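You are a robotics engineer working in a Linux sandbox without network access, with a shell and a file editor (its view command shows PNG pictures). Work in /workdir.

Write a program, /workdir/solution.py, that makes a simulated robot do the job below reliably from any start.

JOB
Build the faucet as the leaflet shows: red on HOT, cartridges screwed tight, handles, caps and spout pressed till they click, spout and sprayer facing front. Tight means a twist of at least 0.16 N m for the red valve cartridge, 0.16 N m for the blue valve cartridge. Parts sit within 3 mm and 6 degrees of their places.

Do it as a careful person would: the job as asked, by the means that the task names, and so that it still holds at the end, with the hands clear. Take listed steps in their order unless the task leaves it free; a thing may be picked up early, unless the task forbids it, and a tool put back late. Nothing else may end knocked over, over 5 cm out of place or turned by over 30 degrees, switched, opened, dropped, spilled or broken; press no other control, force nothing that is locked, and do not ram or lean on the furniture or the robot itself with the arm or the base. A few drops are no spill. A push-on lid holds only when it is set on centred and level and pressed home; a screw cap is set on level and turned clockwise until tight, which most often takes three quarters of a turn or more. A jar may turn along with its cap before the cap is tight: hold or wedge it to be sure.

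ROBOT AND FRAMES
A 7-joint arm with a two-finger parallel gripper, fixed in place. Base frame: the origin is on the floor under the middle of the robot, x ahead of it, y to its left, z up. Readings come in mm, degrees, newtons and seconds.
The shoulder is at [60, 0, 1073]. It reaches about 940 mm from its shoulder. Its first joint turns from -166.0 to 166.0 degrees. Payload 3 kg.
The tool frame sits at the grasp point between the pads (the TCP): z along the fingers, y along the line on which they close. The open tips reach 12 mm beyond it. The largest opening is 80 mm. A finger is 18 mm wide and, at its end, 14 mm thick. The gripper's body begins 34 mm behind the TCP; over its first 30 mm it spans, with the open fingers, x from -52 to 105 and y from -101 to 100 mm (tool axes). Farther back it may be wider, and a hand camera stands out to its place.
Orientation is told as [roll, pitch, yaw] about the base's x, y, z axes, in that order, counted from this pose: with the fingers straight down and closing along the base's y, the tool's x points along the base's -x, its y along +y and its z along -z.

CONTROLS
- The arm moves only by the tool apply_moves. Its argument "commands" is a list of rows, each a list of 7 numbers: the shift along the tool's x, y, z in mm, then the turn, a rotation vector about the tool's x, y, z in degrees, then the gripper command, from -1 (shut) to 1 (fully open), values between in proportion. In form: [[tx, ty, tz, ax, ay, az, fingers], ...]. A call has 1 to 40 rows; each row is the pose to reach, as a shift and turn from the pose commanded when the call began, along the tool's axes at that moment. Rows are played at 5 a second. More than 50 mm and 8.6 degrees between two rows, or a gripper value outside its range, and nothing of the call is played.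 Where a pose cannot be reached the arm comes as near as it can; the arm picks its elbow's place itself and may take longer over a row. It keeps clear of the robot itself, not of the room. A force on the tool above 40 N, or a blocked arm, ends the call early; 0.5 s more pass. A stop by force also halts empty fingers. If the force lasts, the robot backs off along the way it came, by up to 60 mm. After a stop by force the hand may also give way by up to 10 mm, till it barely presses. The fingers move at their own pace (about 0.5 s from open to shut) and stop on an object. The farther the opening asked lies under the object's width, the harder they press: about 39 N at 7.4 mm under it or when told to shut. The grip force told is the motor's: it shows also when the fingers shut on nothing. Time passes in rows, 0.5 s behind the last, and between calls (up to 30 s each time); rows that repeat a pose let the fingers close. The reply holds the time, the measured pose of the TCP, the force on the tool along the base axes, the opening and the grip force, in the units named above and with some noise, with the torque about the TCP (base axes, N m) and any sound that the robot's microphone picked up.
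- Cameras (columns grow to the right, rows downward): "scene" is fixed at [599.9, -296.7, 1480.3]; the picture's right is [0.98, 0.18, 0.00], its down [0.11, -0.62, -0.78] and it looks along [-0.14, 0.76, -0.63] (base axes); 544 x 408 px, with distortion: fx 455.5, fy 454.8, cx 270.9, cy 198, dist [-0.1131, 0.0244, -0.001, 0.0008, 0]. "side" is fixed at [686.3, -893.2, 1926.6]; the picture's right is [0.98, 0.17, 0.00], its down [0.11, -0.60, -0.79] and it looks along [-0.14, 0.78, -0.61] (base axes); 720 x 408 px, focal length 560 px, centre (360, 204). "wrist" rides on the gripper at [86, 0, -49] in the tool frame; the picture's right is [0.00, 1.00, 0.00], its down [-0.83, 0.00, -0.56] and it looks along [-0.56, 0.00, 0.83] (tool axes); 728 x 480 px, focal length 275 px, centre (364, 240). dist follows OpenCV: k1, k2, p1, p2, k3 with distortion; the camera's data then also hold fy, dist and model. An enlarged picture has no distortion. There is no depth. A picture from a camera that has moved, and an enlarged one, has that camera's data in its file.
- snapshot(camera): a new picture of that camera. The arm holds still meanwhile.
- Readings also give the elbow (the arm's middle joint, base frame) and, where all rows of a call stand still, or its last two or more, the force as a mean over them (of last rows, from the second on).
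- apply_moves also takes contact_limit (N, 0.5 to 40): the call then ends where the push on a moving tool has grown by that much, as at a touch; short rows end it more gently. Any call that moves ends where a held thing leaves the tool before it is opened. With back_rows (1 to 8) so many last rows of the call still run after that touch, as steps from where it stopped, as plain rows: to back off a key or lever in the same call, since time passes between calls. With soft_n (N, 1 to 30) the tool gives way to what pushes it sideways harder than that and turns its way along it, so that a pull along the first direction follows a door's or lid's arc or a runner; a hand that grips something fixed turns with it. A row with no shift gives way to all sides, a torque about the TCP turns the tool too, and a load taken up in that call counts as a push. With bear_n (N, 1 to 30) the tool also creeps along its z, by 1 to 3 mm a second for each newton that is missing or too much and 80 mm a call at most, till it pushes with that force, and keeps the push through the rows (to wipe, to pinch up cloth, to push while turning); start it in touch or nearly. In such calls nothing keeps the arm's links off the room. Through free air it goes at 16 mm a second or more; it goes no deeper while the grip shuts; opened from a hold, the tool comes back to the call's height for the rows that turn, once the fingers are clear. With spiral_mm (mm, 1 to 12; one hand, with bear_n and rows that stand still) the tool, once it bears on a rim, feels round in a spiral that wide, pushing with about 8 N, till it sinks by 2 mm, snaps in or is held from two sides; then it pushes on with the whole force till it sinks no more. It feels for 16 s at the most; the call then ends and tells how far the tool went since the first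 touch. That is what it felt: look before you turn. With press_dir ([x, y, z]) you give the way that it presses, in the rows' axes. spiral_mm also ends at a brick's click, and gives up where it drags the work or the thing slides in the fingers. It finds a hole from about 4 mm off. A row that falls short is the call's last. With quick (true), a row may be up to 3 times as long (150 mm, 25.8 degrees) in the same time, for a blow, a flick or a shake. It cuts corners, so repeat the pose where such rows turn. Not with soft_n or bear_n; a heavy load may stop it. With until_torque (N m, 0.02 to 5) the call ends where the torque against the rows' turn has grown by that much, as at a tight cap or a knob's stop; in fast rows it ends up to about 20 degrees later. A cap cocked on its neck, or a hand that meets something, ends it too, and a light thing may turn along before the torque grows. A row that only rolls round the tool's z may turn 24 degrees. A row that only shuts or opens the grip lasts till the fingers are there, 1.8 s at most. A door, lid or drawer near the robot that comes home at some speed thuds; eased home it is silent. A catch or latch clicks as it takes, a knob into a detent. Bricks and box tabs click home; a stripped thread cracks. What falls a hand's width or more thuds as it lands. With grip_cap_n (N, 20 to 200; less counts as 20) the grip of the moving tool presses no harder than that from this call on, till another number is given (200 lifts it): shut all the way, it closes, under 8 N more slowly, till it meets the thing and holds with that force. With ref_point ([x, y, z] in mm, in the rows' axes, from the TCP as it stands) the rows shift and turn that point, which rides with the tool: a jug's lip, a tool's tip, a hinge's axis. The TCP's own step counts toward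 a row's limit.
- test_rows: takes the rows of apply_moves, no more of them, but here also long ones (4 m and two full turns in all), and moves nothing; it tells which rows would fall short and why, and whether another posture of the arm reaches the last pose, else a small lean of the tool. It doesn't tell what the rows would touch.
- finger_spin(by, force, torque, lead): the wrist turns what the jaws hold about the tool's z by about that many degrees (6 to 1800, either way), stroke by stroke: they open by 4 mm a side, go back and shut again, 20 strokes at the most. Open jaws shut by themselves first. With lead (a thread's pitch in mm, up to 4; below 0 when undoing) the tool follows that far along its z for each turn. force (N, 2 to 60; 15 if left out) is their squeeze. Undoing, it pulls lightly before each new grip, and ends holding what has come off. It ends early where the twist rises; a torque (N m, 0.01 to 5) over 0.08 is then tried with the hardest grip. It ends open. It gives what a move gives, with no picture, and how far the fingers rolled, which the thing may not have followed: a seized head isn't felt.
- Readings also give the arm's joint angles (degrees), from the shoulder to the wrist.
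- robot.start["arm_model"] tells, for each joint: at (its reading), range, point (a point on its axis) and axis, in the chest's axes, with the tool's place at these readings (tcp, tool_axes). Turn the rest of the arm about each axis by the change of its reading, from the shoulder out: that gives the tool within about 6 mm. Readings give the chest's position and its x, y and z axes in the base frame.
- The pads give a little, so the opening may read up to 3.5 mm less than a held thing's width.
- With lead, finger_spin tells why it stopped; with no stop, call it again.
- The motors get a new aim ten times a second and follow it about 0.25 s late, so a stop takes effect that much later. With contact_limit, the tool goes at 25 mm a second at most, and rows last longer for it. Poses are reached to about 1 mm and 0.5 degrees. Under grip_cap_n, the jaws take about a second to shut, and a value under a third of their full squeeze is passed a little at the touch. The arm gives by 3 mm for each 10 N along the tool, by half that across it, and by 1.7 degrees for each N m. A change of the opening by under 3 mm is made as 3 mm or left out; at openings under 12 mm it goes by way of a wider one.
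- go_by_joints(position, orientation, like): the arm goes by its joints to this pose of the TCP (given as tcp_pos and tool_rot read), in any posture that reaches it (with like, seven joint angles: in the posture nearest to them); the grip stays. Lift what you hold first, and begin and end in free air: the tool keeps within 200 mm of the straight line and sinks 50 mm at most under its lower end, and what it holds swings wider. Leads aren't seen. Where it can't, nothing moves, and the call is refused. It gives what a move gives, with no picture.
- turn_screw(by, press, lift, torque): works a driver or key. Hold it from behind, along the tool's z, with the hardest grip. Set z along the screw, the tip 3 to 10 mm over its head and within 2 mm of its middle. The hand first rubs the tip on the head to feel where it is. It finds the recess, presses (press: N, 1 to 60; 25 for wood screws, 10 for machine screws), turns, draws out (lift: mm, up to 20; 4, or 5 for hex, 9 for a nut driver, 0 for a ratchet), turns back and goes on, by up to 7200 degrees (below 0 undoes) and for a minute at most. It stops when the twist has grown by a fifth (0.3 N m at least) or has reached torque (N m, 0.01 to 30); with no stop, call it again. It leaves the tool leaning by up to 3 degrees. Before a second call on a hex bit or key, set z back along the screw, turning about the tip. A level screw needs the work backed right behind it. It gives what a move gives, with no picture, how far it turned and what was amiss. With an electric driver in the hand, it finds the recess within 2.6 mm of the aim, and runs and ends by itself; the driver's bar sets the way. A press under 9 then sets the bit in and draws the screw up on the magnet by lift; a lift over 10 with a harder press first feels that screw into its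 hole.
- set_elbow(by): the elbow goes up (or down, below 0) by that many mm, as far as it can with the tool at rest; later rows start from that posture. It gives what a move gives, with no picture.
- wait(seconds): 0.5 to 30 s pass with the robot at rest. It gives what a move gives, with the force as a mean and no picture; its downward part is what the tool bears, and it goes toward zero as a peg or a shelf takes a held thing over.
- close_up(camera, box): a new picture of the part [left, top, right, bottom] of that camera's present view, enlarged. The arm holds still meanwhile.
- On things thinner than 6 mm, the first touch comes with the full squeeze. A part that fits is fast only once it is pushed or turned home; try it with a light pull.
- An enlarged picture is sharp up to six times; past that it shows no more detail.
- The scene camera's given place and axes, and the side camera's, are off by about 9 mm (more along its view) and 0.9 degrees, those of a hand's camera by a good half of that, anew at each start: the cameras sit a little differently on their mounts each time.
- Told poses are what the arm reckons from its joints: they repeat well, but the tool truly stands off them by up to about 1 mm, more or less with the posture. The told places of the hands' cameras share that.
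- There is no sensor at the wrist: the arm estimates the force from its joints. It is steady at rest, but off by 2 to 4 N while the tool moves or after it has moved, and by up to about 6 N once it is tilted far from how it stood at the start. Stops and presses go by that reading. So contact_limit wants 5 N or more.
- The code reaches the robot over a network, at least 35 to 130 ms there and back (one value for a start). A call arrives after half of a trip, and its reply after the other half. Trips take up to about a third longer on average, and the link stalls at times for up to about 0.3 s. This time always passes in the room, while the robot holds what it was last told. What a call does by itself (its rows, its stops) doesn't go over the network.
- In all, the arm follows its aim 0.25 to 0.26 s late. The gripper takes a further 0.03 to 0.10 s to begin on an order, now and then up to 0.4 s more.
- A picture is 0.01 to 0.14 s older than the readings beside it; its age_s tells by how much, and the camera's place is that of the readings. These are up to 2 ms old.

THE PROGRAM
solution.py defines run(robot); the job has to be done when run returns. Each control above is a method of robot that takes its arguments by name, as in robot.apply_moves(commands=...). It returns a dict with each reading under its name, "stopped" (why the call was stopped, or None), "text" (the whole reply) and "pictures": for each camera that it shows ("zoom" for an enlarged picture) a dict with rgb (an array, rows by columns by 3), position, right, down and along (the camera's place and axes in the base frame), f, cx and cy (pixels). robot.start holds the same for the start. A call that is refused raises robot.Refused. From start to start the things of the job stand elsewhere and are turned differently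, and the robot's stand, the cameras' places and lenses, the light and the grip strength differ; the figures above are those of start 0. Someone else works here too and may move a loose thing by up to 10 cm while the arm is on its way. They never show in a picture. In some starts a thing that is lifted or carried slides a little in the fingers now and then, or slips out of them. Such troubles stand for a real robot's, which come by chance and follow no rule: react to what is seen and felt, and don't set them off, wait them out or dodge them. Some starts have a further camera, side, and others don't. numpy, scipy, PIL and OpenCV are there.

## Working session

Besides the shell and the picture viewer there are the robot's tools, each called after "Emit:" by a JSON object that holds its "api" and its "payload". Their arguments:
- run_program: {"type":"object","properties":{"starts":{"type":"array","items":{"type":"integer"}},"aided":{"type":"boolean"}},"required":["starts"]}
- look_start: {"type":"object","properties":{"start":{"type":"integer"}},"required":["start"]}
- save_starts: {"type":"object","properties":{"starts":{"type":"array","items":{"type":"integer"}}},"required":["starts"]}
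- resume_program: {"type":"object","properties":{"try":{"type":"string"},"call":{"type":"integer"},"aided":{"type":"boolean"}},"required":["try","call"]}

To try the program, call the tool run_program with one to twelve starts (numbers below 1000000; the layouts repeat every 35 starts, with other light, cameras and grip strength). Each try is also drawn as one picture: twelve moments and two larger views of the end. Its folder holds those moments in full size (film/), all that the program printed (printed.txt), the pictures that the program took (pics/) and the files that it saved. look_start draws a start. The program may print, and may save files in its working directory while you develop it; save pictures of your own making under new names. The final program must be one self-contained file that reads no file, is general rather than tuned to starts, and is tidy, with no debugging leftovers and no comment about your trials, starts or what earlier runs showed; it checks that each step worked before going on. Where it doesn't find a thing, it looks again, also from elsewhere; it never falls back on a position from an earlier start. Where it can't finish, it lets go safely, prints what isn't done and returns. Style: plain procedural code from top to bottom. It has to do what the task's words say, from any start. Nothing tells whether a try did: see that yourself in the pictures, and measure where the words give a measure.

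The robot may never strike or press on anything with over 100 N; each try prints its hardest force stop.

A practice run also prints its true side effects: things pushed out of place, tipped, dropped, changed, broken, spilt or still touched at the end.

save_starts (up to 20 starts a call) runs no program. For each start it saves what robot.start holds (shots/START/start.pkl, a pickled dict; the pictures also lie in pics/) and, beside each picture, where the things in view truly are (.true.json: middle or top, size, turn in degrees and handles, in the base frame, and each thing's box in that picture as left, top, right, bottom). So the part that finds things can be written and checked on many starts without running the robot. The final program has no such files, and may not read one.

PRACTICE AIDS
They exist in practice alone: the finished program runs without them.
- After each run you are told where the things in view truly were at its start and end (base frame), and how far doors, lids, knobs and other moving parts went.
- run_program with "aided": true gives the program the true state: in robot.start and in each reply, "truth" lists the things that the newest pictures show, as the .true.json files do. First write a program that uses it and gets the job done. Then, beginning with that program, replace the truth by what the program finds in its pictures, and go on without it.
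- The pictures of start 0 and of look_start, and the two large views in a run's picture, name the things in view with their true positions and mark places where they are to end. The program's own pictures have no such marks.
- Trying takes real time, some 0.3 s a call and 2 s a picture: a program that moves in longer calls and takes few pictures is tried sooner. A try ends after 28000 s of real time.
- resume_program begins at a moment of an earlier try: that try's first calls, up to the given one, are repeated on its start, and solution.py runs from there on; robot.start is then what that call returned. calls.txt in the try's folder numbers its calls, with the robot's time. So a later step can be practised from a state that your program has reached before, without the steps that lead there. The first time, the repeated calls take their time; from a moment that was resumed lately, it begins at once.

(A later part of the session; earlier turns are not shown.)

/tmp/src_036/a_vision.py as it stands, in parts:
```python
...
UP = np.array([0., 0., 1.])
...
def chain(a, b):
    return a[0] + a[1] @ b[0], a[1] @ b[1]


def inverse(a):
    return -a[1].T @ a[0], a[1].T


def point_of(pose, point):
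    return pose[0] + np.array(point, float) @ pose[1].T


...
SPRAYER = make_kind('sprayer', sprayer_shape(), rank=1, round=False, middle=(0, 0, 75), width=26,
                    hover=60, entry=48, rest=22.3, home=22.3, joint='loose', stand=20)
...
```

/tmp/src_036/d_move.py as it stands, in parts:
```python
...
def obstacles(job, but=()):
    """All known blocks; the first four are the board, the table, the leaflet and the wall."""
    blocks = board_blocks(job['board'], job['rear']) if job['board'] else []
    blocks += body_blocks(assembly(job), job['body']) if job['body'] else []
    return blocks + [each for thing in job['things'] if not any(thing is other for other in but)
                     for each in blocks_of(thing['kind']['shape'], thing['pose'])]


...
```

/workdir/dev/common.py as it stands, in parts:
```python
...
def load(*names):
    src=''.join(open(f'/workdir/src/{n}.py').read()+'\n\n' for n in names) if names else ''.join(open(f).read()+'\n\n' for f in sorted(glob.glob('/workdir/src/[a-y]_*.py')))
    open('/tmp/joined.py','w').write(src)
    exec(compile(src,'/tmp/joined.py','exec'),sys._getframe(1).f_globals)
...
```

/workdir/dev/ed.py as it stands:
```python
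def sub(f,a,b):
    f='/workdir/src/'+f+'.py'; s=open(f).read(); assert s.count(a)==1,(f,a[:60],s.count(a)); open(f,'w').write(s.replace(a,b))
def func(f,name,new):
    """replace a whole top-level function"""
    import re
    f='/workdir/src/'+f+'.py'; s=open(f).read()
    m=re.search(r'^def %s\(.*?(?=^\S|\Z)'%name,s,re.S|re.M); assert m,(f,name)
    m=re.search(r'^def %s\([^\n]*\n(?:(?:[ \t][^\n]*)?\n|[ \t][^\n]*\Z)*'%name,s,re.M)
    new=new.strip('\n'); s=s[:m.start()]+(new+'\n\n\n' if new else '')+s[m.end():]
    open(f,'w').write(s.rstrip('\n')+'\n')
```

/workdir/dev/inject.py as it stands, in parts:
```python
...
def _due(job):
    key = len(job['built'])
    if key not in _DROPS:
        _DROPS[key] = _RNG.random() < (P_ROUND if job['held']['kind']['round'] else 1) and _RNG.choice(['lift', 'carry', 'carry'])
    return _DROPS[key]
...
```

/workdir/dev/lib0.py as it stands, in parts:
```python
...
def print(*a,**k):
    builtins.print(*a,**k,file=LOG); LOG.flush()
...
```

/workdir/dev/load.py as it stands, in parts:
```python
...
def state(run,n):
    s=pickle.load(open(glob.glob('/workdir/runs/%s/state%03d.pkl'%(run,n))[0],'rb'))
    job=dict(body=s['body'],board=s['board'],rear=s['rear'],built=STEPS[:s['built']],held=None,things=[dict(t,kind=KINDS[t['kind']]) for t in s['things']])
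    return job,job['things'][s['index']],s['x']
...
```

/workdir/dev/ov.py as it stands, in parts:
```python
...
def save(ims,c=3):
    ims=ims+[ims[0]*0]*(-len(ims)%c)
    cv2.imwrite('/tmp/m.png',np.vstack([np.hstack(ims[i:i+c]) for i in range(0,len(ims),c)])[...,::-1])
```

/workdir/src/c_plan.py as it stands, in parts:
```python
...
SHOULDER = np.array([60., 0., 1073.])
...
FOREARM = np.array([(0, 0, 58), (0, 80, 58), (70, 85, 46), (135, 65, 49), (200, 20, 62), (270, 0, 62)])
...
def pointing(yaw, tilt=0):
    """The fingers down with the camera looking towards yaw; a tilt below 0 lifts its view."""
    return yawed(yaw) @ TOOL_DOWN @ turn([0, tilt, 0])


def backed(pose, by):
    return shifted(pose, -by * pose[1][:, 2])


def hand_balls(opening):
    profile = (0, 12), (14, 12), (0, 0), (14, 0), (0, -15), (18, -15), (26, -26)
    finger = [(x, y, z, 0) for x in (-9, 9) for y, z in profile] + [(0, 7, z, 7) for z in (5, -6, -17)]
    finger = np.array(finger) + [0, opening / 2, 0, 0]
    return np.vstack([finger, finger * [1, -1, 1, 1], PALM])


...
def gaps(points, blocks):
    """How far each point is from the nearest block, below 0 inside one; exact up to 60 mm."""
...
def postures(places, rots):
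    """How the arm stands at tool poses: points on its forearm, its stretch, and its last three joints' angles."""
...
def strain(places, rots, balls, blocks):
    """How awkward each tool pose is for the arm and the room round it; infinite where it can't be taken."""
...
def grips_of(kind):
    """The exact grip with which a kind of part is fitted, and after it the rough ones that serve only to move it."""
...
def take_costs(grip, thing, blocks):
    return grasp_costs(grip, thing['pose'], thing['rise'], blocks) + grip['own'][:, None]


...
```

```bash
cd /workdir && python3 - <<'EOF'
import sys; sys.path.insert(0,'dev')
from ed import *
for n in ('pushes','plan_nudge','least_take_cost'): func('c_plan',n,'')
import shutil; shutil.copy('/tmp/src_036/f_job.py','src/f_job.py')
EOF
diff -r /tmp/src_036 src; sed -e "s/_RNG.random() < (P_ROUND if job\['held'\]\['kind'\]\['round'\] else 1)/job['held']['kind'] is SPRAYER/" -e "s/\['lift', 'carry', 'carry'\]/['lift', 'carry', 'carry', 'carry']/" dev/inject.py | grep -v "^_log_things\|^def log_things\|    _log_things\|    built = \|snapshot(camera='scene')\|  truth" > /tmp/inj.py; cat /tmp/inj.py | tail -15; python3 dev/build.py "$(cat /tmp/inj.py)"
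```

```text
diff -r /tmp/src_036/c_plan.py src/c_plan.py
158a159,165
> def tube_grasps(piece, heights):
>     """Tool poses all round a solid's axis at some heights on it, leaning far either way."""
>     ways = product(heights, range(0, 360, 15), np.r_[-150:-29:15, 30:151:15], (4, 8))
>     return [([chain((piece['at'], piece['axes'].T), backed((height * UP, pointing(spin, lean)), back))], back)
>             for height, spin, lean, back in ways]
> 
> 
182a190,196
> def sprayer_grips():
>     shaft, head = SPRAYER['shape']
>     rough = [(26, shaft, range(42, 95, 13)), (21, shaft, (4, 15)), (27, head, (24, 28))]
>     return ([make_grip(SPRAYER, SPRAYER['width'], sprayer_grasps(), True)]
>             + [make_grip(SPRAYER, width, tube_grasps(piece, heights), False) for width, piece, heights in rough])
> 
> 
185,186c199,200
<     if 'grips' not in kind and kind['round']:
<         kind['grips'] = round_grips(kind)
---
>     if 'grips' not in kind and kind is SPOUT:
>         kind['grips'] = [make_grip(kind, kind['width'], spout_grasps(), True)]
188c202
<         kind['grips'] = [make_grip(kind, kind['width'], spout_grasps() if kind is SPOUT else sprayer_grasps(), True)]
---
>         kind['grips'] = round_grips(kind) if kind['round'] else sprayer_grips()
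    return _DROPS[key]
_go = go
def go(job, pose, step=15, **options):
    if job['held'] and step == 8 and _due(job) == 'lift' and pose[0][2] > job['tool'][0][2] + 40:
        _DROPS[len(job['built'])] = False
        _go(job, shifted(job['tool'], _RNG.uniform(15, 50) * UP), 8); _drop(job)
    return _go(job, pose, step, **options)
_travel = travel
def travel(job, goal):
    if job['held'] and _due(job):
        _DROPS[len(job['built'])] = False
        poses = plan_route(job['tool'], job['reading']['joint angles'][6], goal, load_balls(job), obstacles(job), True)
        follow(job, poses[:max(1, int(len(poses) * _RNG.random()))]); _drop(job)
    return _travel(job, goal)
P_ROUND = 0.15
1900 lines
```

Emit:
{"api": "run_program", "payload": {"starts": [61,62,63,64,65,67,69,71,73,74,79,84], "aided": false}}

```text
start 61: the program ran to its end; ended at 1227 s after 600 calls; force stops 0; side effects: none; picture: runs/039_start61/film.png
truly, at the start (base frame, mm): faucet body middle [390.0, 517.0, 792.0], turned 70.0 degrees; valve cover middle [249.0, 660.0, 770.0], turned -90.0 degrees; valve cover middle [426.0, 250.0, 770.0], turned -171.0 degrees; spout collar middle [91.0, 604.0, 761.0], turned -133.0 degrees; side sprayer middle [707.0, 325.0, 808.0], turned -44.0 degrees; red valve cartridge middle [285.0, 723.0, 778.0], turned -44.0 degrees; red ringed handle middle [180.0, 595.0, 771.0], turned -44.0 degrees; red index cap middle [223.0, 572.0, 759.0], turned 77.0 degrees; blue valve cartridge middle [631.0, 359.0, 767.0], turned -67.0 degrees; blue ringed handle middle [501.0, 279.0, 771.0], turned -44.0 degrees; blue index cap middle [450.0, 331.0, 759.0], turned -122.0 degrees; gooseneck spout middle [191.0, 785.0, 860.0], turned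 -45.0 degrees; gray kit board middle [400.0, 498.0, 763.0], turned -44.0 degrees
truly, at the end (base frame, mm): faucet body middle [390.0, 518.0, 792.0], turned 70.0 degrees; valve cover middle [412.0, 578.0, 806.0], turned -120.0 degrees; valve cover middle [344.0, 390.0, 806.0], turned -151.0 degrees; spout collar middle [377.0, 485.0, 797.0], turned 144.0 degrees; side sprayer middle [525.0, 427.0, 767.0], turned -70.0 degrees; red valve cartridge middle [343.0, 391.0, 815.0], turned -110.0 degrees; red ringed handle middle [343.0, 391.0, 844.0], turned -99.0 degrees; red index cap middle [343.0, 391.0, 863.0], turned 57.0 degrees; blue valve cartridge middle [412.0, 579.0, 815.0], turned -31.0 degrees; blue ringed handle middle [412.0, 579.0, 844.0], turned -19.0 degrees; blue index cap middle [412.0, 579.0, 863.0], turned -72.0 degrees; gooseneck spout middle [431.0, 465.0, 916.0], turned 70.0 degrees; gray kit board middle [400.0, 498.0, 763.0], turned -44.0 degrees
Stopped: the hand has no way to move the sprayer. Not done: sprayer

start 62: the program ran to its end; ended at 1218 s after 574 calls; force stops 0; side effects: none; picture: runs/039_start62/film.png
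truly, at the start (base frame, mm): faucet body middle [594.0, -116.0, 792.0], turned 88.0 degrees; valve cover middle [457.0, 190.0, 770.0], turned -11.0 degrees; valve cover middle [601.0, -462.0, 770.0], turned -80.0 degrees; spout collar middle [428.0, -104.0, 761.0], turned 106.0 degrees; side sprayer middle [667.0, -457.0, 808.0], turned -92.0 degrees; red valve cartridge middle [675.0, 123.0, 778.0], turned -92.0 degrees; red ringed handle middle [510.0, 114.0, 771.0], turned -92.0 degrees; red index cap middle [512.0, 32.0, 759.0], turned -95.0 degrees; blue valve cartridge middle [658.0, -357.0, 778.0], turned -92.0 degrees; blue ringed handle middle [494.0, -336.0, 771.0], turned -92.0 degrees; blue index cap middle [501.0, -260.0, 759.0], turned 137.0 degrees; gooseneck spout middle [659.0, 234.0, 860.0], turned -92.0 degrees; gray kit board middle [587.0, -114.0, 763.0], turned -92.0 degrees; faucet leaflet middle [924.0, 17.0, 873.0], turned -77.0 degrees
truly, at the end (base frame, mm): faucet body middle [593.0, -116.0, 792.0], turned 88.0 degrees; valve cover middle [594.0, -51.0, 806.0], turned -21.0 degrees; valve cover middle [589.0, -252.0, 806.0], turned -24.0 degrees; spout collar middle [592.0, -150.0, 797.0], turned 86.0 degrees; side sprayer middle [681.0, -105.0, 776.0], turned 87.0 degrees; red valve cartridge middle [589.0, -251.0, 815.0], turned 175.0 degrees; red ringed handle middle [589.0, -251.0, 844.0], turned -116.0 degrees; red index cap middle [589.0, -251.0, 863.0], turned -108.0 degrees; blue valve cartridge middle [595.0, -51.0, 815.0], turned -1.0 degrees; blue ringed handle middle [595.0, -51.0, 845.0], turned -88.0 degrees; blue index cap middle [595.0, -51.0, 863.0], turned 131.0 degrees; gooseneck spout middle [649.0, -153.0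, 916.0], turned 88.0 degrees; gray kit board middle [587.0, -114.0, 763.0], turned -92.0 degrees
Stopped: the hand has no way to move the sprayer. Not done: sprayer

start 63: the program ran to its end; ended at 975 s after 478 calls; force stops 0; side effects: none; picture: runs/039_start63/film.png
truly, at the start (base frame, mm): faucet body middle [382.0, 555.0, 792.0], turned -45.0 degrees; valve cover middle [244.0, 516.0, 770.0], turned 146.0 degrees; valve cover middle [508.0, 362.0, 770.0], turned -52.0 degrees; spout collar middle [443.0, 668.0, 761.0], turned 135.0 degrees; side sprayer middle [660.0, 353.0, 808.0], turned -45.0 degrees; red valve cartridge middle [239.0, 752.0, 778.0], turned -45.0 degrees; red ringed handle middle [134.0, 624.0, 771.0], turned -45.0 degrees; red index cap middle [189.0, 544.0, 759.0], turned 56.0 degrees; blue valve cartridge middle [580.0, 414.0, 778.0], turned -45.0 degrees; blue ringed handle middle [454.0, 308.0, 771.0], turned -45.0 degrees; blue index cap middle [396.0, 348.0, 759.0], turned 50.0 degrees; gooseneck spout middle [146.0, 815.0, 860.0], turned -45.0 degrees; gray kit board middle [353.0, 526.0, 763.0], turned -45.0 degrees
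truly, at the end (base frame, mm): faucet body middle [381.0, 554.0, 792.0], turned -45.0 degrees; valve cover middle [285.0, 649.0, 806.0], turned -132.0 degrees; valve cover middle [427.0, 509.0, 806.0], turned -67.0 degrees; spout collar middle [356.0, 579.0, 797.0], turned 171.0 degrees; side sprayer middle [476.0, 450.0, 830.0], turned -44.0 degrees; red valve cartridge middle [285.0, 649.0, 815.0], turned -78.0 degrees; red ringed handle middle [285.0, 649.0, 844.0], turned -54.0 degrees; red index cap middle [285.0, 649.0, 863.0], turned 51.0 degrees; blue valve cartridge middle [427.0, 509.0, 815.0], turned 14.0 degrees; blue ringed handle middle [427.0, 509.0, 844.0], turned -30.0 degrees; blue index cap middle [427.0, 509.0, 863.0], turned 62.0 degrees; gooseneck spout middle [316.0, 539.0, 916.0], turned -45.0 degrees; gray kit board middle [354.0, 526.0, 763.0], turned -45.0 degrees

start 64: the program ran to its end; ended at 1095 s after 517 calls; force stops 0; side effects: none; picture: runs/039_start64/film.png
truly, at the start (base frame, mm): faucet body middle [413.0, 465.0, 792.0], turned 145.0 degrees; valve cover middle [186.0, 397.0, 770.0], turned 153.0 degrees; valve cover middle [251.0, 361.0, 770.0], turned -11.0 degrees; spout collar middle [339.0, 349.0, 761.0], turned -133.0 degrees; side sprayer middle [651.0, 260.0, 808.0], turned -45.0 degrees; red valve cartridge middle [234.0, 664.0, 778.0], turned -45.0 degrees; red ringed handle middle [128.0, 537.0, 771.0], turned -45.0 degrees; red index cap middle [154.0, 486.0, 759.0], turned 35.0 degrees; blue valve cartridge middle [572.0, 323.0, 778.0], turned -45.0 degrees; blue ringed handle middle [430.0, 227.0, 771.0], turned -17.0 degrees; blue index cap middle [370.0, 292.0, 759.0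], turned -45.0 degrees; gooseneck spout middle [142.0, 728.0, 860.0], turned -46.0 degrees; gray kit board middle [346.0, 437.0, 763.0], turned -45.0 degrees; faucet leaflet middle [530.0, 707.0, 873.0], turned -51.0 degrees
truly, at the end (base frame, mm): faucet body middle [413.0, 465.0, 792.0], turned 145.0 degrees; valve cover middle [360.0, 502.0, 806.0], turned 153.0 degrees; valve cover middle [523.0, 386.0, 806.0], turned -6.0 degrees; spout collar middle [442.0, 444.0, 797.0], turned -83.0 degrees; side sprayer middle [303.0, 553.0, 830.0], turned 144.0 degrees; red valve cartridge middle [523.0, 386.0, 815.0], turned -116.0 degrees; red ringed handle middle [523.0, 386.0, 844.0], turned -90.0 degrees; red index cap middle [523.0, 386.0, 863.0], turned -5.0 degrees; blue valve cartridge middle [360.0, 502.0, 815.0], turned 135.0 degrees; blue ringed handle middle [360.0, 502.0, 844.0], turned 12.0 degrees; blue index cap middle [360.0, 502.0, 863.0], turned -30.0 degrees; gooseneck spout middle [474.0, 491.0, 916.0], turned 145.0 degrees; gray kit board middle [346.0, 437.0, 763.0], turned -45.0 degrees

start 65: the program ran to its end; ended at 967 s after 478 calls; force stops 0; side effects: none; picture: runs/039_start65/film.png
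truly, at the start (base frame, mm): faucet body middle [402.0, 479.0, 792.0], turned -45.0 degrees; valve cover middle [162.0, 833.0, 770.0], turned 87.0 degrees; valve cover middle [759.0, 285.0, 770.0], turned -45.0 degrees; spout collar middle [555.0, 187.0, 761.0], turned -124.0 degrees; side sprayer middle [679.0, 276.0, 808.0], turned -45.0 degrees; red valve cartridge middle [260.0, 677.0, 778.0], turned -45.0 degrees; red ringed handle middle [154.0, 549.0, 771.0], turned -45.0 degrees; red index cap middle [228.0, 475.0, 759.0], turned -45.0 degrees; blue valve cartridge middle [600.0, 338.0, 778.0], turned -45.0 degrees; blue ringed handle middle [473.0, 232.0, 771.0], turned -45.0 degrees; blue index cap middle [426.0, 270.0, 759.0], turned 136.0 degrees; gooseneck spout middle [167.0, 740.0, 860.0], turned -45.0 degrees
truly, at the end (base frame, mm): faucet body middle [402.0, 479.0, 792.0], turned -45.0 degrees; valve cover middle [306.0, 575.0, 806.0], turned 62.0 degrees; valve cover middle [448.0, 433.0, 806.0], turned -25.0 degrees; spout collar middle [377.0, 504.0, 797.0], turned -49.0 degrees; side sprayer middle [495.0, 375.0, 830.0], turned -45.0 degrees; red valve cartridge middle [306.0, 574.0, 815.0], turned -95.0 degrees; red ringed handle middle [306.0, 574.0, 844.0], turned -59.0 degrees; red index cap middle [306.0, 574.0, 863.0], turned -34.0 degrees; blue valve cartridge middle [448.0, 433.0, 815.0], turned 17.0 degrees; blue ringed handle middle [448.0, 433.0, 844.0], turned -9.0 degrees; blue index cap middle [448.0, 433.0, 863.0], turned 146.0 degrees; gooseneck spout middle [337.0, 464.0, 916.0], turned -45.0 degrees; gray kit board middle [374.0, 451.0, 763.0], turned -45.0 degrees

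start 67: the program ran to its end; ended at 917 s after 460 calls; force stops 0; side effects: none; picture: runs/039_start67/film.png
truly, at the start (base frame, mm): faucet body middle [540.0, 478.0, 792.0], turned -46.0 degrees; valve cover middle [530.0, 663.0, 770.0], turned 47.0 degrees; valve cover middle [895.0, 188.0, 761.0], turned -124.0 degrees; spout collar middle [423.0, 293.0, 758.0], turned 174.0 degrees; side sprayer middle [815.0, 272.0, 808.0], turned -46.0 degrees; red valve cartridge middle [400.0, 677.0, 778.0], turned -46.0 degrees; red ringed handle middle [293.0, 551.0, 771.0], turned -46.0 degrees; red index cap middle [367.0, 476.0, 759.0], turned -46.0 degrees; blue valve cartridge middle [737.0, 335.0, 778.0], turned -46.0 degrees; blue ringed handle middle [608.0, 230.0, 771.0], turned -46.0 degrees; blue index cap middle [535.0, 305.0, 759.0], turned -46.0 degrees; gooseneck spout middle [308.0, 742.0, 860.0], turned -46.0 degrees; gray kit board middle [511.0, 450.0, 763.0], turned -46.0 degrees
truly, at the end (base frame, mm): faucet body middle [540.0, 478.0, 792.0], turned -46.0 degrees; valve cover middle [445.0, 575.0, 806.0], turned 112.0 degrees; valve cover middle [585.0, 430.0, 806.0], turned -83.0 degrees; spout collar middle [515.0, 502.0, 797.0], turned 42.0 degrees; side sprayer middle [632.0, 372.0, 830.0], turned -45.0 degrees; red valve cartridge middle [445.0, 574.0, 815.0], turned -96.0 degrees; red ringed handle middle [445.0, 574.0, 844.0], turned -55.0 degrees; red index cap middle [445.0, 574.0, 863.0], turned -45.0 degrees; blue valve cartridge middle [585.0, 431.0, 815.0], turned -1.0 degrees; blue ringed handle middle [585.0, 431.0, 844.0], turned -31.0 degrees; blue index cap middle [585.0, 431.0, 863.0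], turned -40.0 degrees; gooseneck spout middle [475.0, 463.0, 916.0], turned -45.0 degrees; gray kit board middle [512.0, 450.0, 763.0], turned -46.0 degrees

start 69: the program ran to its end; ended at 894 s after 421 calls; force stops 0; side effects: none; picture: runs/039_start69/film.png
truly, at the start (base frame, mm): faucet body middle [497.0, -361.0, 792.0], turned 50.0 degrees; valve cover middle [455.0, -124.0, 770.0], turned -70.0 degrees; valve cover middle [292.0, -240.0, 770.0], turned -130.0 degrees; spout collar middle [512.0, -23.0, 758.0], turned 107.0 degrees; side sprayer middle [256.0, -612.0, 808.0], turned -138.0 degrees; red valve cartridge middle [677.0, -213.0, 778.0], turned -138.0 degrees; red ringed handle middle [555.0, -101.0, 771.0], turned -138.0 degrees; red index cap middle [507.0, -156.0, 759.0], turned -32.0 degrees; blue valve cartridge middle [322.0, -536.0, 778.0], turned -138.0 degrees; blue ringed handle middle [222.0, -404.0, 771.0], turned -138.0 degrees; blue index cap middle [297.0, -361.0, 759.0], turned -161.0 degrees; gooseneck spout middle [745.0, -123.0, 860.0], turned -138.0 degrees; gray kit board middle [446.0, -315.0, 763.0], turned -138.0 degrees
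truly, at the end (base frame, mm): faucet body middle [497.0, -360.0, 792.0], turned 50.0 degrees; valve cover middle [538.0, -311.0, 806.0], turned -75.0 degrees; valve cover middle [410.0, -463.0, 806.0], turned -140.0 degrees; spout collar middle [474.0, -386.0, 797.0], turned -115.0 degrees; side sprayer middle [593.0, -258.0, 830.0], turned 50.0 degrees; red valve cartridge middle [410.0, -464.0, 815.0], turned 110.0 degrees; red ringed handle middle [410.0, -464.0, 844.0], turned -177.0 degrees; red index cap middle [410.0, -464.0, 863.0], turned -66.0 degrees; blue valve cartridge middle [538.0, -311.0, 815.0], turned -63.0 degrees; blue ringed handle middle [538.0, -311.0, 844.0], turned -103.0 degrees; blue index cap middle [538.0, -311.0, 863.0], turned -136.0 degrees; gooseneck spout middle [517.0, -424.0, 916.0], turned 50.0 degrees; gray kit board middle [446.0, -315.0, 763.0], turned -138.0 degrees

start 71: the program ran to its end; ended at 868 s after 426 calls; force stops 0; side effects: none; picture: runs/039_start71/film.png
truly, at the start (base frame, mm): faucet body middle [453.0, -356.0, 792.0], turned -137.0 degrees; valve cover middle [356.0, -201.0, 770.0], turned 132.0 degrees; valve cover middle [109.0, -451.0, 770.0], turned 11.0 degrees; spout collar middle [648.0, -314.0, 761.0], turned -156.0 degrees; side sprayer middle [241.0, -626.0, 808.0], turned -137.0 degrees; red valve cartridge middle [631.0, -221.0, 767.0], turned -165.0 degrees; red ringed handle middle [532.0, -111.0, 771.0], turned -137.0 degrees; red index cap middle [455.0, -183.0, 759.0], turned -137.0 degrees; blue valve cartridge middle [305.0, -549.0, 778.0], turned -137.0 degrees; blue ringed handle middle [203.0, -418.0, 771.0], turned -137.0 degrees; blue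 index cap middle [274.0, -370.0, 759.0], turned -13.0 degrees; gooseneck spout middle [722.0, -130.0, 860.0], turned -137.0 degrees; gray kit board middle [426.0, -327.0, 763.0], turned -137.0 degrees; faucet leaflet middle [586.0, -639.0, 873.0], turned -130.0 degrees
truly, at the end (base frame, mm): faucet body middle [453.0, -356.0, 792.0], turned -137.0 degrees; valve cover middle [552.0, -264.0, 806.0], turned 137.0 degrees; valve cover middle [405.0, -400.0, 806.0], turned 36.0 degrees; spout collar middle [478.0, -332.0, 797.0], turned -76.0 degrees; side sprayer middle [345.0, -446.0, 830.0], turned -137.0 degrees; red valve cartridge middle [552.0, -264.0, 815.0], turned -59.0 degrees; red ringed handle middle [552.0, -264.0, 844.0], turned -152.0 degrees; red index cap middle [552.0, -264.0, 863.0], turned -143.0 degrees; blue valve cartridge middle [405.0, -400.0, 815.0], turned -92.0 degrees; blue ringed handle middle [405.0, -400.0, 844.0], turned -117.0 degrees; blue index cap middle [405.0, -400.0, 863.0], turned -3.0 degrees; gooseneck spout middle [440.0, -291.0, 916.0], turned -137.0 degrees; gray kit board middle [426.0, -327.0, 763.0], turned -137.0 degrees; faucet leaflet middle [586.0, -639.0, 873.0], turned -130.0 degrees

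start 73: the program ran to its end; ended at 844 s after 408 calls; force stops 0; side effects: none; picture: runs/039_start73/film.png
truly, at the start (base frame, mm): faucet body middle [446.0, 626.0, 792.0], turned -44.0 degrees; valve cover middle [58.0, 728.0, 770.0], turned -67.0 degrees; valve cover middle [461.0, 231.0, 770.0], turned -83.0 degrees; spout collar middle [106.0, 537.0, 759.0], turned 84.0 degrees; side sprayer middle [689.0, 361.0, 808.0], turned -42.0 degrees; red valve cartridge middle [252.0, 743.0, 778.0], turned -42.0 degrees; red ringed handle middle [152.0, 611.0, 771.0], turned -42.0 degrees; red index cap middle [177.0, 565.0, 759.0], turned -63.0 degrees; blue valve cartridge middle [607.0, 419.0, 778.0], turned -42.0 degrees; blue ringed handle middle [484.0, 307.0, 771.0], turned -42.0 degrees; blue index cap middle [407.0, 378.0, 759.0], turned -42.0 degrees; gooseneck spout middle [157.0, 802.0, 860.0], turned -43.0 degrees; gray kit board middle [375.0, 522.0, 763.0], turned -42.0 degrees
truly, at the end (base frame, mm): faucet body middle [446.0, 626.0, 792.0], turned -44.0 degrees; valve cover middle [348.0, 720.0, 806.0], turned -13.0 degrees; valve cover middle [492.0, 581.0, 806.0], turned -73.0 degrees; spout collar middle [421.0, 650.0, 797.0], turned -41.0 degrees; side sprayer middle [543.0, 524.0, 830.0], turned -42.0 degrees; red valve cartridge middle [348.0, 719.0, 815.0], turned -98.0 degrees; red ringed handle middle [348.0, 719.0, 844.0], turned -63.0 degrees; red index cap middle [348.0, 719.0, 863.0], turned 7.0 degrees; blue valve cartridge middle [493.0, 581.0, 815.0], turned 66.0 degrees; blue ringed handle middle [493.0, 581.0, 844.0], turned -23.0 degrees; blue index cap middle [493.0, 581.0, 863.0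], turned -37.0 degrees; gooseneck spout middle [382.0, 609.0, 916.0], turned -44.0 degrees; gray kit board middle [376.0, 522.0, 763.0], turned -42.0 degrees

start 74: the program ran to its end; ended at 937 s after 491 calls; force stops 0; side effects: none; picture: runs/039_start74/film.png
truly, at the start (base frame, mm): faucet body middle [670.0, 60.0, 792.0], turned -90.0 degrees; valve cover middle [553.0, 388.0, 770.0], turned -176.0 degrees; valve cover middle [770.0, -46.0, 770.0], turned 65.0 degrees; spout collar middle [530.0, 22.0, 761.0], turned 93.0 degrees; side sprayer middle [721.0, -280.0, 808.0], turned -90.0 degrees; red valve cartridge middle [711.0, 300.0, 778.0], turned -90.0 degrees; red ringed handle middle [543.0, 305.0, 771.0], turned 81.0 degrees; red index cap middle [531.0, 199.0, 759.0], turned 65.0 degrees; blue valve cartridge middle [709.0, -180.0, 778.0], turned -90.0 degrees; blue ringed handle middle [544.0, -164.0, 771.0], turned -90.0 degrees; blue index cap middle [545.0, -59.0, 759.0], turned -90.0 degrees; gooseneck spout middle [691.0, 411.0, 860.0], turned -91.0 degrees
truly, at the end (base frame, mm): faucet body middle [670.0, 60.0, 792.0], turned -90.0 degrees; valve cover middle [670.0, 194.0, 806.0], turned 169.0 degrees; valve cover middle [669.0, -5.0, 806.0], turned 56.0 degrees; spout collar middle [670.0, 94.0, 797.0], turned 138.0 degrees; side sprayer middle [661.0, -80.0, 830.0], turned -90.0 degrees; red valve cartridge middle [670.0, 195.0, 815.0], turned -141.0 degrees; red ringed handle middle [670.0, 195.0, 844.0], turned 66.0 degrees; red index cap middle [670.0, 195.0, 863.0], turned 58.0 degrees; blue valve cartridge middle [669.0, -5.0, 815.0], turned -150.0 degrees; blue ringed handle middle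 [669.0, -5.0, 844.0], turned -71.0 degrees; blue index cap middle [669.0, -5.0, 863.0], turned -85.0 degrees; gooseneck spout middle [613.0, 95.0, 916.0], turned -90.0 degrees; gray kit board middle [630.0, 60.0, 763.0], turned -90.0 degrees

start 79: the program ran to its end; ended at 911 s after 432 calls; force stops 0; side effects: none; picture: runs/039_start79/film.png
truly, at the start (base frame, mm): faucet body middle [614.0, -438.0, 792.0], turned 33.0 degrees; valve cover middle [721.0, -93.0, 770.0], turned -165.0 degrees; valve cover middle [338.0, -433.0, 770.0], turned -103.0 degrees; spout collar middle [360.0, -603.0, 761.0], turned -171.0 degrees; side sprayer middle [424.0, -700.0, 808.0], turned -133.0 degrees; red valve cartridge middle [807.0, -264.0, 778.0], turned -133.0 degrees; red ringed handle middle [676.0, -164.0, 771.0], turned -133.0 degrees; red index cap middle [634.0, -224.0, 759.0], turned 85.0 degrees; blue valve cartridge middle [483.0, -618.0, 778.0], turned -133.0 degrees; blue ringed handle middle [371.0, -496.0, 771.0], turned -133.0 degrees; blue index cap middle [442.0, -418.0, 759.0], turned -133.0 degrees; gooseneck spout middle [867.0, -169.0, 860.0], turned -133.0 degrees; gray kit board middle [586.0, -387.0, 763.0], turned -133.0 degrees
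truly, at the end (base frame, mm): faucet body middle [614.0, -438.0, 792.0], turned 33.0 degrees; valve cover middle [669.0, -403.0, 806.0], turned 170.0 degrees; valve cover middle [500.0, -512.0, 806.0], turned -77.0 degrees; spout collar middle [584.0, -458.0, 797.0], turned -117.0 degrees; side sprayer middle [736.0, -368.0, 830.0], turned 34.0 degrees; red valve cartridge middle [500.0, -512.0, 815.0], turned 170.0 degrees; red ringed handle middle [500.0, -512.0, 844.0], turned -172.0 degrees; red index cap middle [500.0, -512.0, 863.0], turned 56.0 degrees; blue valve cartridge middle [668.0, -403.0, 815.0], turned -37.0 degrees; blue ringed handle middle [668.0, -403.0, 844.0], turned -107.0 degrees; blue index cap middle [668.0, -403.0, 863.0], turned -117.0 degrees; gooseneck spout middle [615.0, -505.0, 917.0], turned 33.0 degrees; gray kit board middle [586.0, -387.0, 763.0], turned -133.0 degrees

start 84: the program ran to its end; ended at 957 s after 509 calls; force stops 0; side effects: none; picture: runs/039_start84/film.png
truly, at the start (base frame, mm): faucet body middle [509.0, 445.0, 792.0], turned -45.0 degrees; valve cover middle [485.0, 328.0, 770.0], turned -20.0 degrees; valve cover middle [629.0, 251.0, 770.0], turned -46.0 degrees; spout collar middle [551.0, 572.0, 761.0], turned -143.0 degrees; side sprayer middle [786.0, 242.0, 808.0], turned -45.0 degrees; red valve cartridge middle [368.0, 643.0, 778.0], turned -45.0 degrees; red ringed handle middle [262.0, 516.0, 771.0], turned -45.0 degrees; red index cap middle [336.0, 442.0, 759.0], turned -45.0 degrees; blue valve cartridge middle [707.0, 304.0, 778.0], turned -45.0 degrees; blue ringed handle middle [580.0, 198.0, 771.0], turned -45.0 degrees; blue index cap middle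 [547.0, 251.0, 759.0], turned 128.0 degrees; gooseneck spout middle [275.0, 707.0, 860.0], turned -45.0 degrees; gray kit board middle [481.0, 417.0, 763.0], turned -45.0 degrees
truly, at the end (base frame, mm): faucet body middle [509.0, 445.0, 792.0], turned -45.0 degrees; valve cover middle [413.0, 541.0, 806.0], turned -1.0 degrees; valve cover middle [554.0, 400.0, 806.0], turned -111.0 degrees; spout collar middle [485.0, 470.0, 797.0], turned -77.0 degrees; side sprayer middle [602.0, 341.0, 830.0], turned -45.0 degrees; red valve cartridge middle [413.0, 541.0, 815.0], turned -100.0 degrees; red ringed handle middle [413.0, 541.0, 844.0], turned -55.0 degrees; red index cap middle [413.0, 541.0, 863.0], turned -45.0 degrees; blue valve cartridge middle [555.0, 399.0, 815.0], turned -79.0 degrees; blue ringed handle middle [555.0, 399.0, 844.0], turned -20.0 degrees; blue index cap middle [555.0, 399.0, 863.0], turned 138.0 degrees; gooseneck spout middle [444.0, 430.0, 916.0], turned -45.0 degrees; gray kit board middle [481.0, 417.0, 763.0], turned -45.0 degrees
```

```bash
cd /workdir && for d in runs/039_*; do echo "## $d"; sed -n '/===== sprayer/,$p' $d/log.txt | grep "TROUBLE\|PLAN\|thing sprayer" | cut -c1-130 | awk '!s[$0]++' | head -9; done; rm -f /tmp/m.png; python3 - <<'EOF'
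from PIL import Image
import glob
m=Image.new('RGB',(1458,640))
for i,r in enumerate(('039_start61','039_start62')):
    f=sorted(glob.glob('/workdir/runs/%s/v*_inspect.jpg'%r))[-1]
    m.paste(Image.open(f),(0,320*i))
    m.paste(Image.open(sorted(glob.glob('/workdir/runs/%s/film/*.png'%r))[-1]).convert('RGB').resize((427,320)),(972,320*i))
m.save('/tmp/m.png')
EOF
```

```text
## runs/039_start61
   PLAN sprayer cost 3 grip [ 0.  0. 98.] w26 lean 0 final
TROUBLE injected drop sprayer [695. 352. 908.]
TROUBLE injected: sprayer
  thing sprayer [544. 420. 766.] tilt 92 0.62
TROUBLE the hand has no way to move the sprayer
  thing sprayer [543. 419. 766.] tilt 91 0.62
  thing sprayer [543. 419. 767.] tilt 91 0.62
  thing sprayer [544. 419. 767.] tilt 91 0.62
## runs/039_start62
   PLAN sprayer cost 4 grip [ 0.  0. 98.] w26 lean 0 final
TROUBLE injected drop sprayer [ 609. -122. 1036.]
TROUBLE injected: sprayer
  thing sprayer [ 702. -106.  781.] tilt 92 0.37
TROUBLE the hand has no way to move the sprayer
  thing sprayer [ 701. -106.  783.] tilt 91 0.37
  thing sprayer [ 701. -106.  782.] tilt 91 0.37
## runs/039_start63
   PLAN sprayer cost 1 grip [ 0.  0. 98.] w26 lean 0 final
TROUBLE injected drop sprayer [480. 455. 826.]
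TROUBLE injected: sprayer
  thing sprayer [704. 530. 788.] tilt 98 0.37
  thing sprayer [645. 530. 838.] tilt 48 0.40
   PLAN sprayer cost 6 grip [-0.  -0.3 98. ] w26 lean 6 final
## runs/039_start64
   PLAN sprayer cost 4 grip [ 0.  0. 98.] w26 lean 1 final
TROUBLE injected drop sprayer [298. 545. 907.]
TROUBLE injected: sprayer
  thing sprayer [298. 545. 851.] tilt 6 0.55
   PLAN sprayer cost 17 grip [ 0.  0. 98.] w26 lean 1 final
## runs/039_start65
   PLAN sprayer cost 1 grip [ 0.  0. 98.] w26 lean 0 final
TROUBLE injected drop sprayer [631. 310. 827.]
TROUBLE injected: sprayer
  thing sprayer [551. 274. 768.] tilt 91 0.67
   PLAN sprayer cost 229 grip [ 4.8  0.  48.7] w26 lean 13 stage [581. 239. 767.] [ 78. -63.  78.]
   PLAN sprayer cost 98 grip [ 4.6  0.  51.9] w26 lean 25 final
## runs/039_start67
   PLAN sprayer cost 10 grip [-0.  -0.5 98. ] w26 lean 10 final
TROUBLE injected drop sprayer [768. 305. 826.]
TROUBLE injected: sprayer
  thing sprayer [769. 307. 828.] tilt 0 0.79
   PLAN sprayer cost 7 grip [ 0.  0. 98.] w26 lean 1 final
## runs/039_start69
   PLAN sprayer cost 4 grip [ 0.  0. 98.] w26 lean 0 final
TROUBLE injected drop sprayer [ 587. -254.  853.]
TROUBLE injected: sprayer
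  thing sprayer [ 587. -254.  865.] tilt 1 0.53
   PLAN sprayer cost 14 grip [-0.  -0.5 98. ] w26 lean 10 final
## runs/039_start71
   PLAN sprayer cost 2 grip [ 0.  0. 98.] w26 lean 0 final
TROUBLE injected drop sprayer [ 245. -630.  826.]
TROUBLE injected: sprayer
  thing sprayer [ 246. -633.  826.] tilt 1 0.61
   PLAN sprayer cost 10 grip [ 0.  0. 98.] w26 lean 0 final
## runs/039_start73
   PLAN sprayer cost 1 grip [ 0.  0. 98.] w26 lean 0 final
TROUBLE injected drop sprayer [567. 506. 825.]
TROUBLE injected: sprayer
  thing sprayer [567. 506. 849.] tilt 1 0.66
   PLAN sprayer cost 5 grip [ 0.  0. 98.] w26 lean 0 final
## runs/039_start74
   PLAN sprayer cost 1 grip [ 0.  0. 98.] w26 lean 1 final
TROUBLE injected drop sprayer [ 720. -252.  827.]
TROUBLE injected: sprayer
  thing sprayer [ 636. -272.  765.] tilt 93 0.64
   PLAN sprayer cost 137 grip [-4.6  0.  51.9] w26 lean 25 stage [670. -81. 775.] [-0.  0. 60.]
   PLAN sprayer cost 11 grip [ 0.  0. 98.] w26 lean 4 final
## runs/039_start79
   PLAN sprayer cost 9 grip [-0.  -0.3 98. ] w26 lean 5 final
TROUBLE injected drop sprayer [ 430. -705.  800.]
TROUBLE injected: sprayer
  thing sprayer [ 430. -704.  827.] tilt 1 0.65
   PLAN sprayer cost 11 grip [-0.  -0.3 98. ] w26 lean 5 final
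## runs/039_start84
   PLAN sprayer cost 3 grip [ 0.  0. 98.] w26 lean 2 final
TROUBLE injected drop sprayer [635. 333. 826.]
TROUBLE injected: sprayer
  thing sprayer [638. 270. 765.] tilt 92 0.65
   PLAN sprayer cost 147 grip [-4.6  0.  66.9] w26 lean 25 stage [608. 347. 775.] [-0. -0. 75.]
TROUBLE the sprayer slipped out of the fingers
  thing sprayer [669. 256. 766.] tilt 91 0.82
   PLAN sprayer cost 91 grip [ 4.6  0.  51.9] w26 lean 24 final
```

View /tmp/m.png

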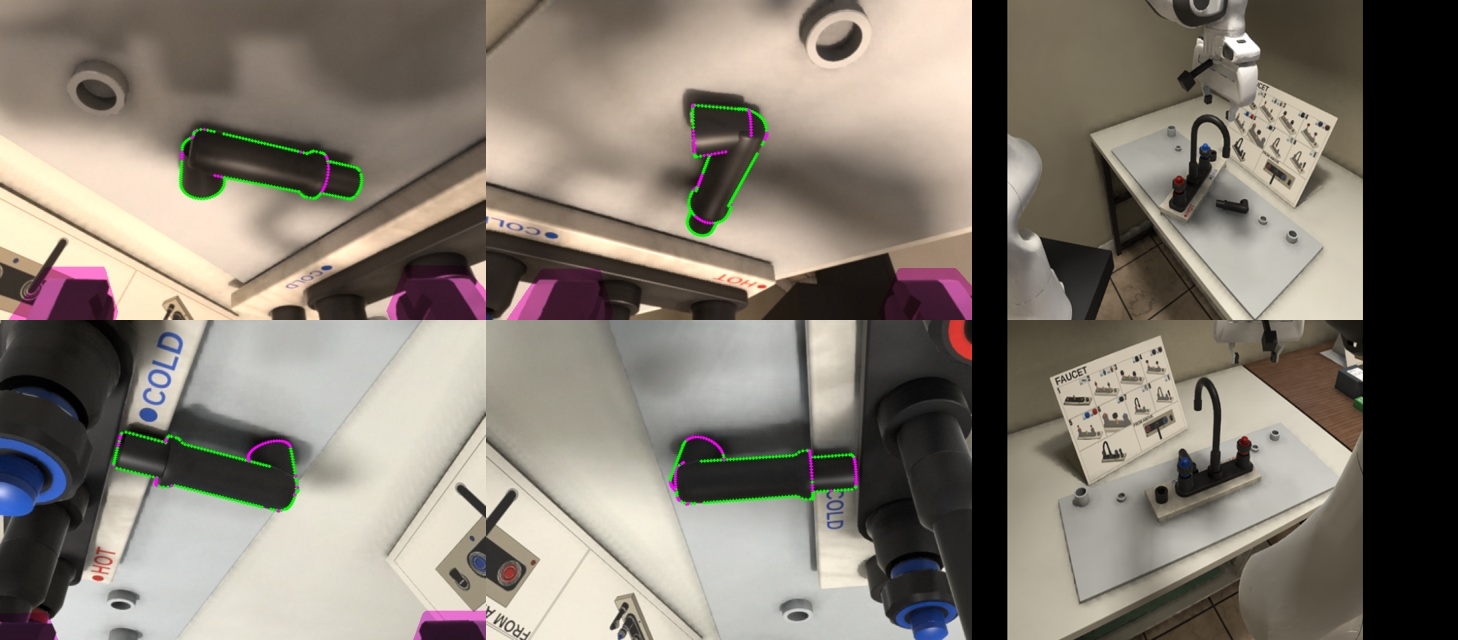

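```bash
cd /workdir && cat > /tmp/marg.py <<'EOF'
import sys,time; sys.path.insert(0,'dev')
from load import *
for run in ('039_start61','039_start62'):
    n=int(sorted(glob.glob('runs/%s/state*.pkl'%run))[-1][-7:-4]); job,thing,x=state(run,n)
    blocks=obstacles(job,[thing]); out=[]
    print(run,'foot',point_of(inverse(job['body']),thing['pose'][0]).round(),'axis',(job['body'][1].T@thing['pose'][1][:,2]).round(2),'robot',point_of(inverse(job['body']),SHOULDER).round())
    for g in grips_of(SPRAYER):
        P,R=point_of(thing['pose'],g['places']).reshape(-1,3),(thing['pose'][1]@g['rots']).reshape(-1,3,3)
        balls=hand_balls(g['width']+12); ok=np.isfinite(strain(P,R,balls,blocks[:2]))&(R[:,2,2]<0)
        P,R=P[ok],R[ok]; room=[]
        for back,up in ((0,0),(1,0),(0,1)):
            p=P-back*45*R[:,:,2]+up*50*UP
            links=postures(p,R)[0]
            room.append(np.c_[gaps(p[:,None]+balls[:,:3]@R.transpose(0,2,1),blocks[2:])-balls[:,3],gaps(links,blocks[2:])-FOREARM[:,2]])
        room=np.array(room)
        for i in range(len(P)):
            r=room[:,i]; k=np.unravel_index(r.argmin(),r.shape)
            out.append((r.min(),g['width'],point_of(inverse(thing['pose']),P[i]).round(),(job['body'][1].T@R[i][:,2]).round(2),r.min(1).round(),('arm',k[1]-len(balls)) if k[1]>=len(balls) else balls[k[1]]))
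    for o in sorted(out,key=lambda o:-o[0])[:10]: print('  %.0f'%o[0],*o[1:])
EOF
python3 /tmp/marg.py
```

```text
039_start61 foot [ -60. -106.   16.] axis [ 0.26 -0.96 -0.03] robot [-600.  131.  320.]
  -8 26 [ 4.  0. 68.] [-0.1   0.52 -0.85] [ 5.  7. -8.] [ 92.   0. -63.  23.]
  -8 26 [ 7.  0. 59.] [-0.1   0.52 -0.85] [-8. 32. 17.] [ 92.   0. -63.  23.]
  -8 26 [ 4.  0. 68.] [-0.1   0.52 -0.85] [-8. 33. 26.] [ 92.   0. -63.  23.]
  -8 26 [ 3.  0. 57.] [-0.1   0.52 -0.85] [-5.  1. -8.] [ 92.   0. -63.  23.]
  -8 26 [ 7.  0. 59.] [-0.1   0.52 -0.85] [-2.  1. -8.] [ 92.   0. -63.  23.]
  -9 26 [ 4.  0. 53.] [-0.1   0.52 -0.85] [-9. -1. -7.] ('arm', np.int64(1))
  -10 26 [ 4.  0. 53.] [-0.1   0.52 -0.85] [-10.  28.  14.] [ 92.   0. -63.  23.]
  -11 26 [ 3.  0. 57.] [-0.1   0.52 -0.85] [-11.  28.  18.] [ 92.   0. -63.  23.]
  -13 26 [ 7.  0. 38.] [ 0.17 -0.45 -0.88] [ -4.  -3. -13.] [   0.    0. -135.   51.]
  -13 21 [4. 0. 3.] [ 0.11 -0.21 -0.97] [-10. -10. -13.] [   0.    0. -210.   51.]
039_start62 foot [ 14. -32.  34.] axis [-0.02 -1.   -0.02] robot [100. 536. 322.]
  1 26 [ 1.  4. 54.] [-0.13 -0.23 -0.96] [1. 2. 1.] [  0. -72. -72.  36.]
  -1 26 [ 2.  7. 53.] [-0.13 -0.23 -0.96] [ 1. -1. -1.] [   0.  -78. -126.   32.]
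  -1 26 [ 0.  1. 50.] [-0.13 -0.23 -0.96] [ 2. -1.  3.] [   0.  -78. -126.   32.]
  -3 26 [ 1.  4. 54.] [-0.13 -0.23 -0.96] [-3. -0.  1.] [-36. -25. -60.  23.]
  -3 26 [ 1.  5. 49.] [-0.13 -0.23 -0.96] [ 2. -3.  0.] [   0.  -78. -126.   32.]
  -4 26 [ 1.  5. 49.] [-0.13 -0.1  -0.99] [-1. -0. -4.] [  0.  72. -72.  36.]
  -4 26 [ 1.  5. 49.] [-0.13 -0.1  -0.99] [ 0. -0. -4.] [  0. -72. -72.  36.]
  -4 26 [ 2.  7. 53.] [-0.13 -0.23 -0.96] [-4.  1.  2.] [-36. -25. -60.  23.]
  -4 26 [ 0.  1. 50.] [-0.13 -0.1  -0.99] [-0.  0. -4.] [  0.  72. -72.  36.]
  -4 26 [ 0.  1. 50.] [-0.13 -0.1  -0.99] [ 1.  0. -4.] [  0. -72. -72.  36.]
```

```bash
cd /workdir && cat > /tmp/opt.py <<'EOF'
import sys,time; sys.path.insert(0,'dev')
import load
from load import *
def tg(step,sstep,backs):
    def tube_grasps(piece, heights):
        ways = product(heights, np.arange(0, 360, sstep), np.r_[-150:-29:step, 30:151:step], backs)
        return [([chain((piece['at'], piece['axes'].T), backed((height * UP, pointing(spin, lean)), back))], back) for height, spin, lean, back in ways]
    return tube_grasps
cases=[]
for run in ('039_start61','039_start62'):
    n=int(sorted(glob.glob('runs/%s/state*.pkl'%run))[-1][-7:-4]); job,thing,x=state(run,n); cases.append((job,thing))
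for run,k,pose in pickle.load(open('/tmp/bad10.pkl','rb')):
    job,thing,x=state(run,k); thing['pose']=pose; thing['rise']=50
    if not np.isfinite(min(take_costs(g,thing,obstacles(job,[thing])).min() for g in grips_of(SPRAYER))): cases.append((job,thing))
for cfg in eval(sys.argv[1]):
    load.tube_grasps=tg(*cfg); SPRAYER.pop('grips'); t=time.time(); G=grips_of(SPRAYER); t1=time.time()-t
    for rise in (50,15):
        t=time.time(); c=np.array([min(take_costs(g,dict(thing,rise=rise),obstacles(job,[thing])).min() for g in G) for job,thing in cases])
        print(cfg,'rows',sum(len(g['own']) for g in G),'%.1fs'%t1,'rise',rise,'bad',np.isinf(c[2:]).sum(),'of',len(c)-2,'<300:',(c[2:]<300).sum(),'61,62:',c[:2].round(),'%.1fs each'%((time.time()-t)/len(c)),flush=True)
EOF
export OMP_NUM_THREADS=1 OPENBLAS_NUM_THREADS=1
python3 /tmp/opt.py "[(15,15,(4,8)),(7.5,15,(4,8)),(10,10,(4,8))]" > /tmp/a.txt & python3 /tmp/opt.py "[(7.5,7.5,(4,8)),(7.5,7.5,(4,7,10))]"; wait; cat /tmp/a.txt
```

```text
(7.5, 7.5, (4, 8)) rows 14323 2.1s rise 50 bad 32 of 37 <300: 4 61,62: [257. 300.] 0.5s each
(7.5, 7.5, (4, 8)) rows 14323 2.1s rise 15 bad 31 of 37 <300: 4 61,62: [142. 136.] 0.5s each
(7.5, 7.5, (4, 7, 10)) rows 21350 3.1s rise 50 bad 27 of 37 <300: 10 61,62: [ 89. 300.] 0.7s each
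(7.5, 7.5, (4, 7, 10)) rows 21350 3.1s rise 15 bad 27 of 37 <300: 10 61,62: [ 86. 136.] 0.7s each
(15, 15, (4, 8)) rows 4955 0.7s rise 50 bad 37 of 37 <300: 0 61,62: [ inf 300.] 0.2s each
(15, 15, (4, 8)) rows 4955 0.7s rise 15 bad 37 of 37 <300: 0 61,62: [142. 136.] 0.2s each
(7.5, 15, (4, 8)) rows 8007 1.1s rise 50 bad 35 of 37 <300: 2 61,62: [ inf 300.] 0.3s each
(7.5, 15, (4, 8)) rows 8007 1.1s rise 15 bad 35 of 37 <300: 2 61,62: [142. 136.] 0.3s each
(10, 10, (4, 8)) rows 8875 1.3s rise 50 bad 33 of 37 <300: 4 61,62: [inf inf] 0.3s each
(10, 10, (4, 8)) rows 8875 1.3s rise 15 bad 33 of 37 <300: 4 61,62: [142. 136.] 0.3s each
```

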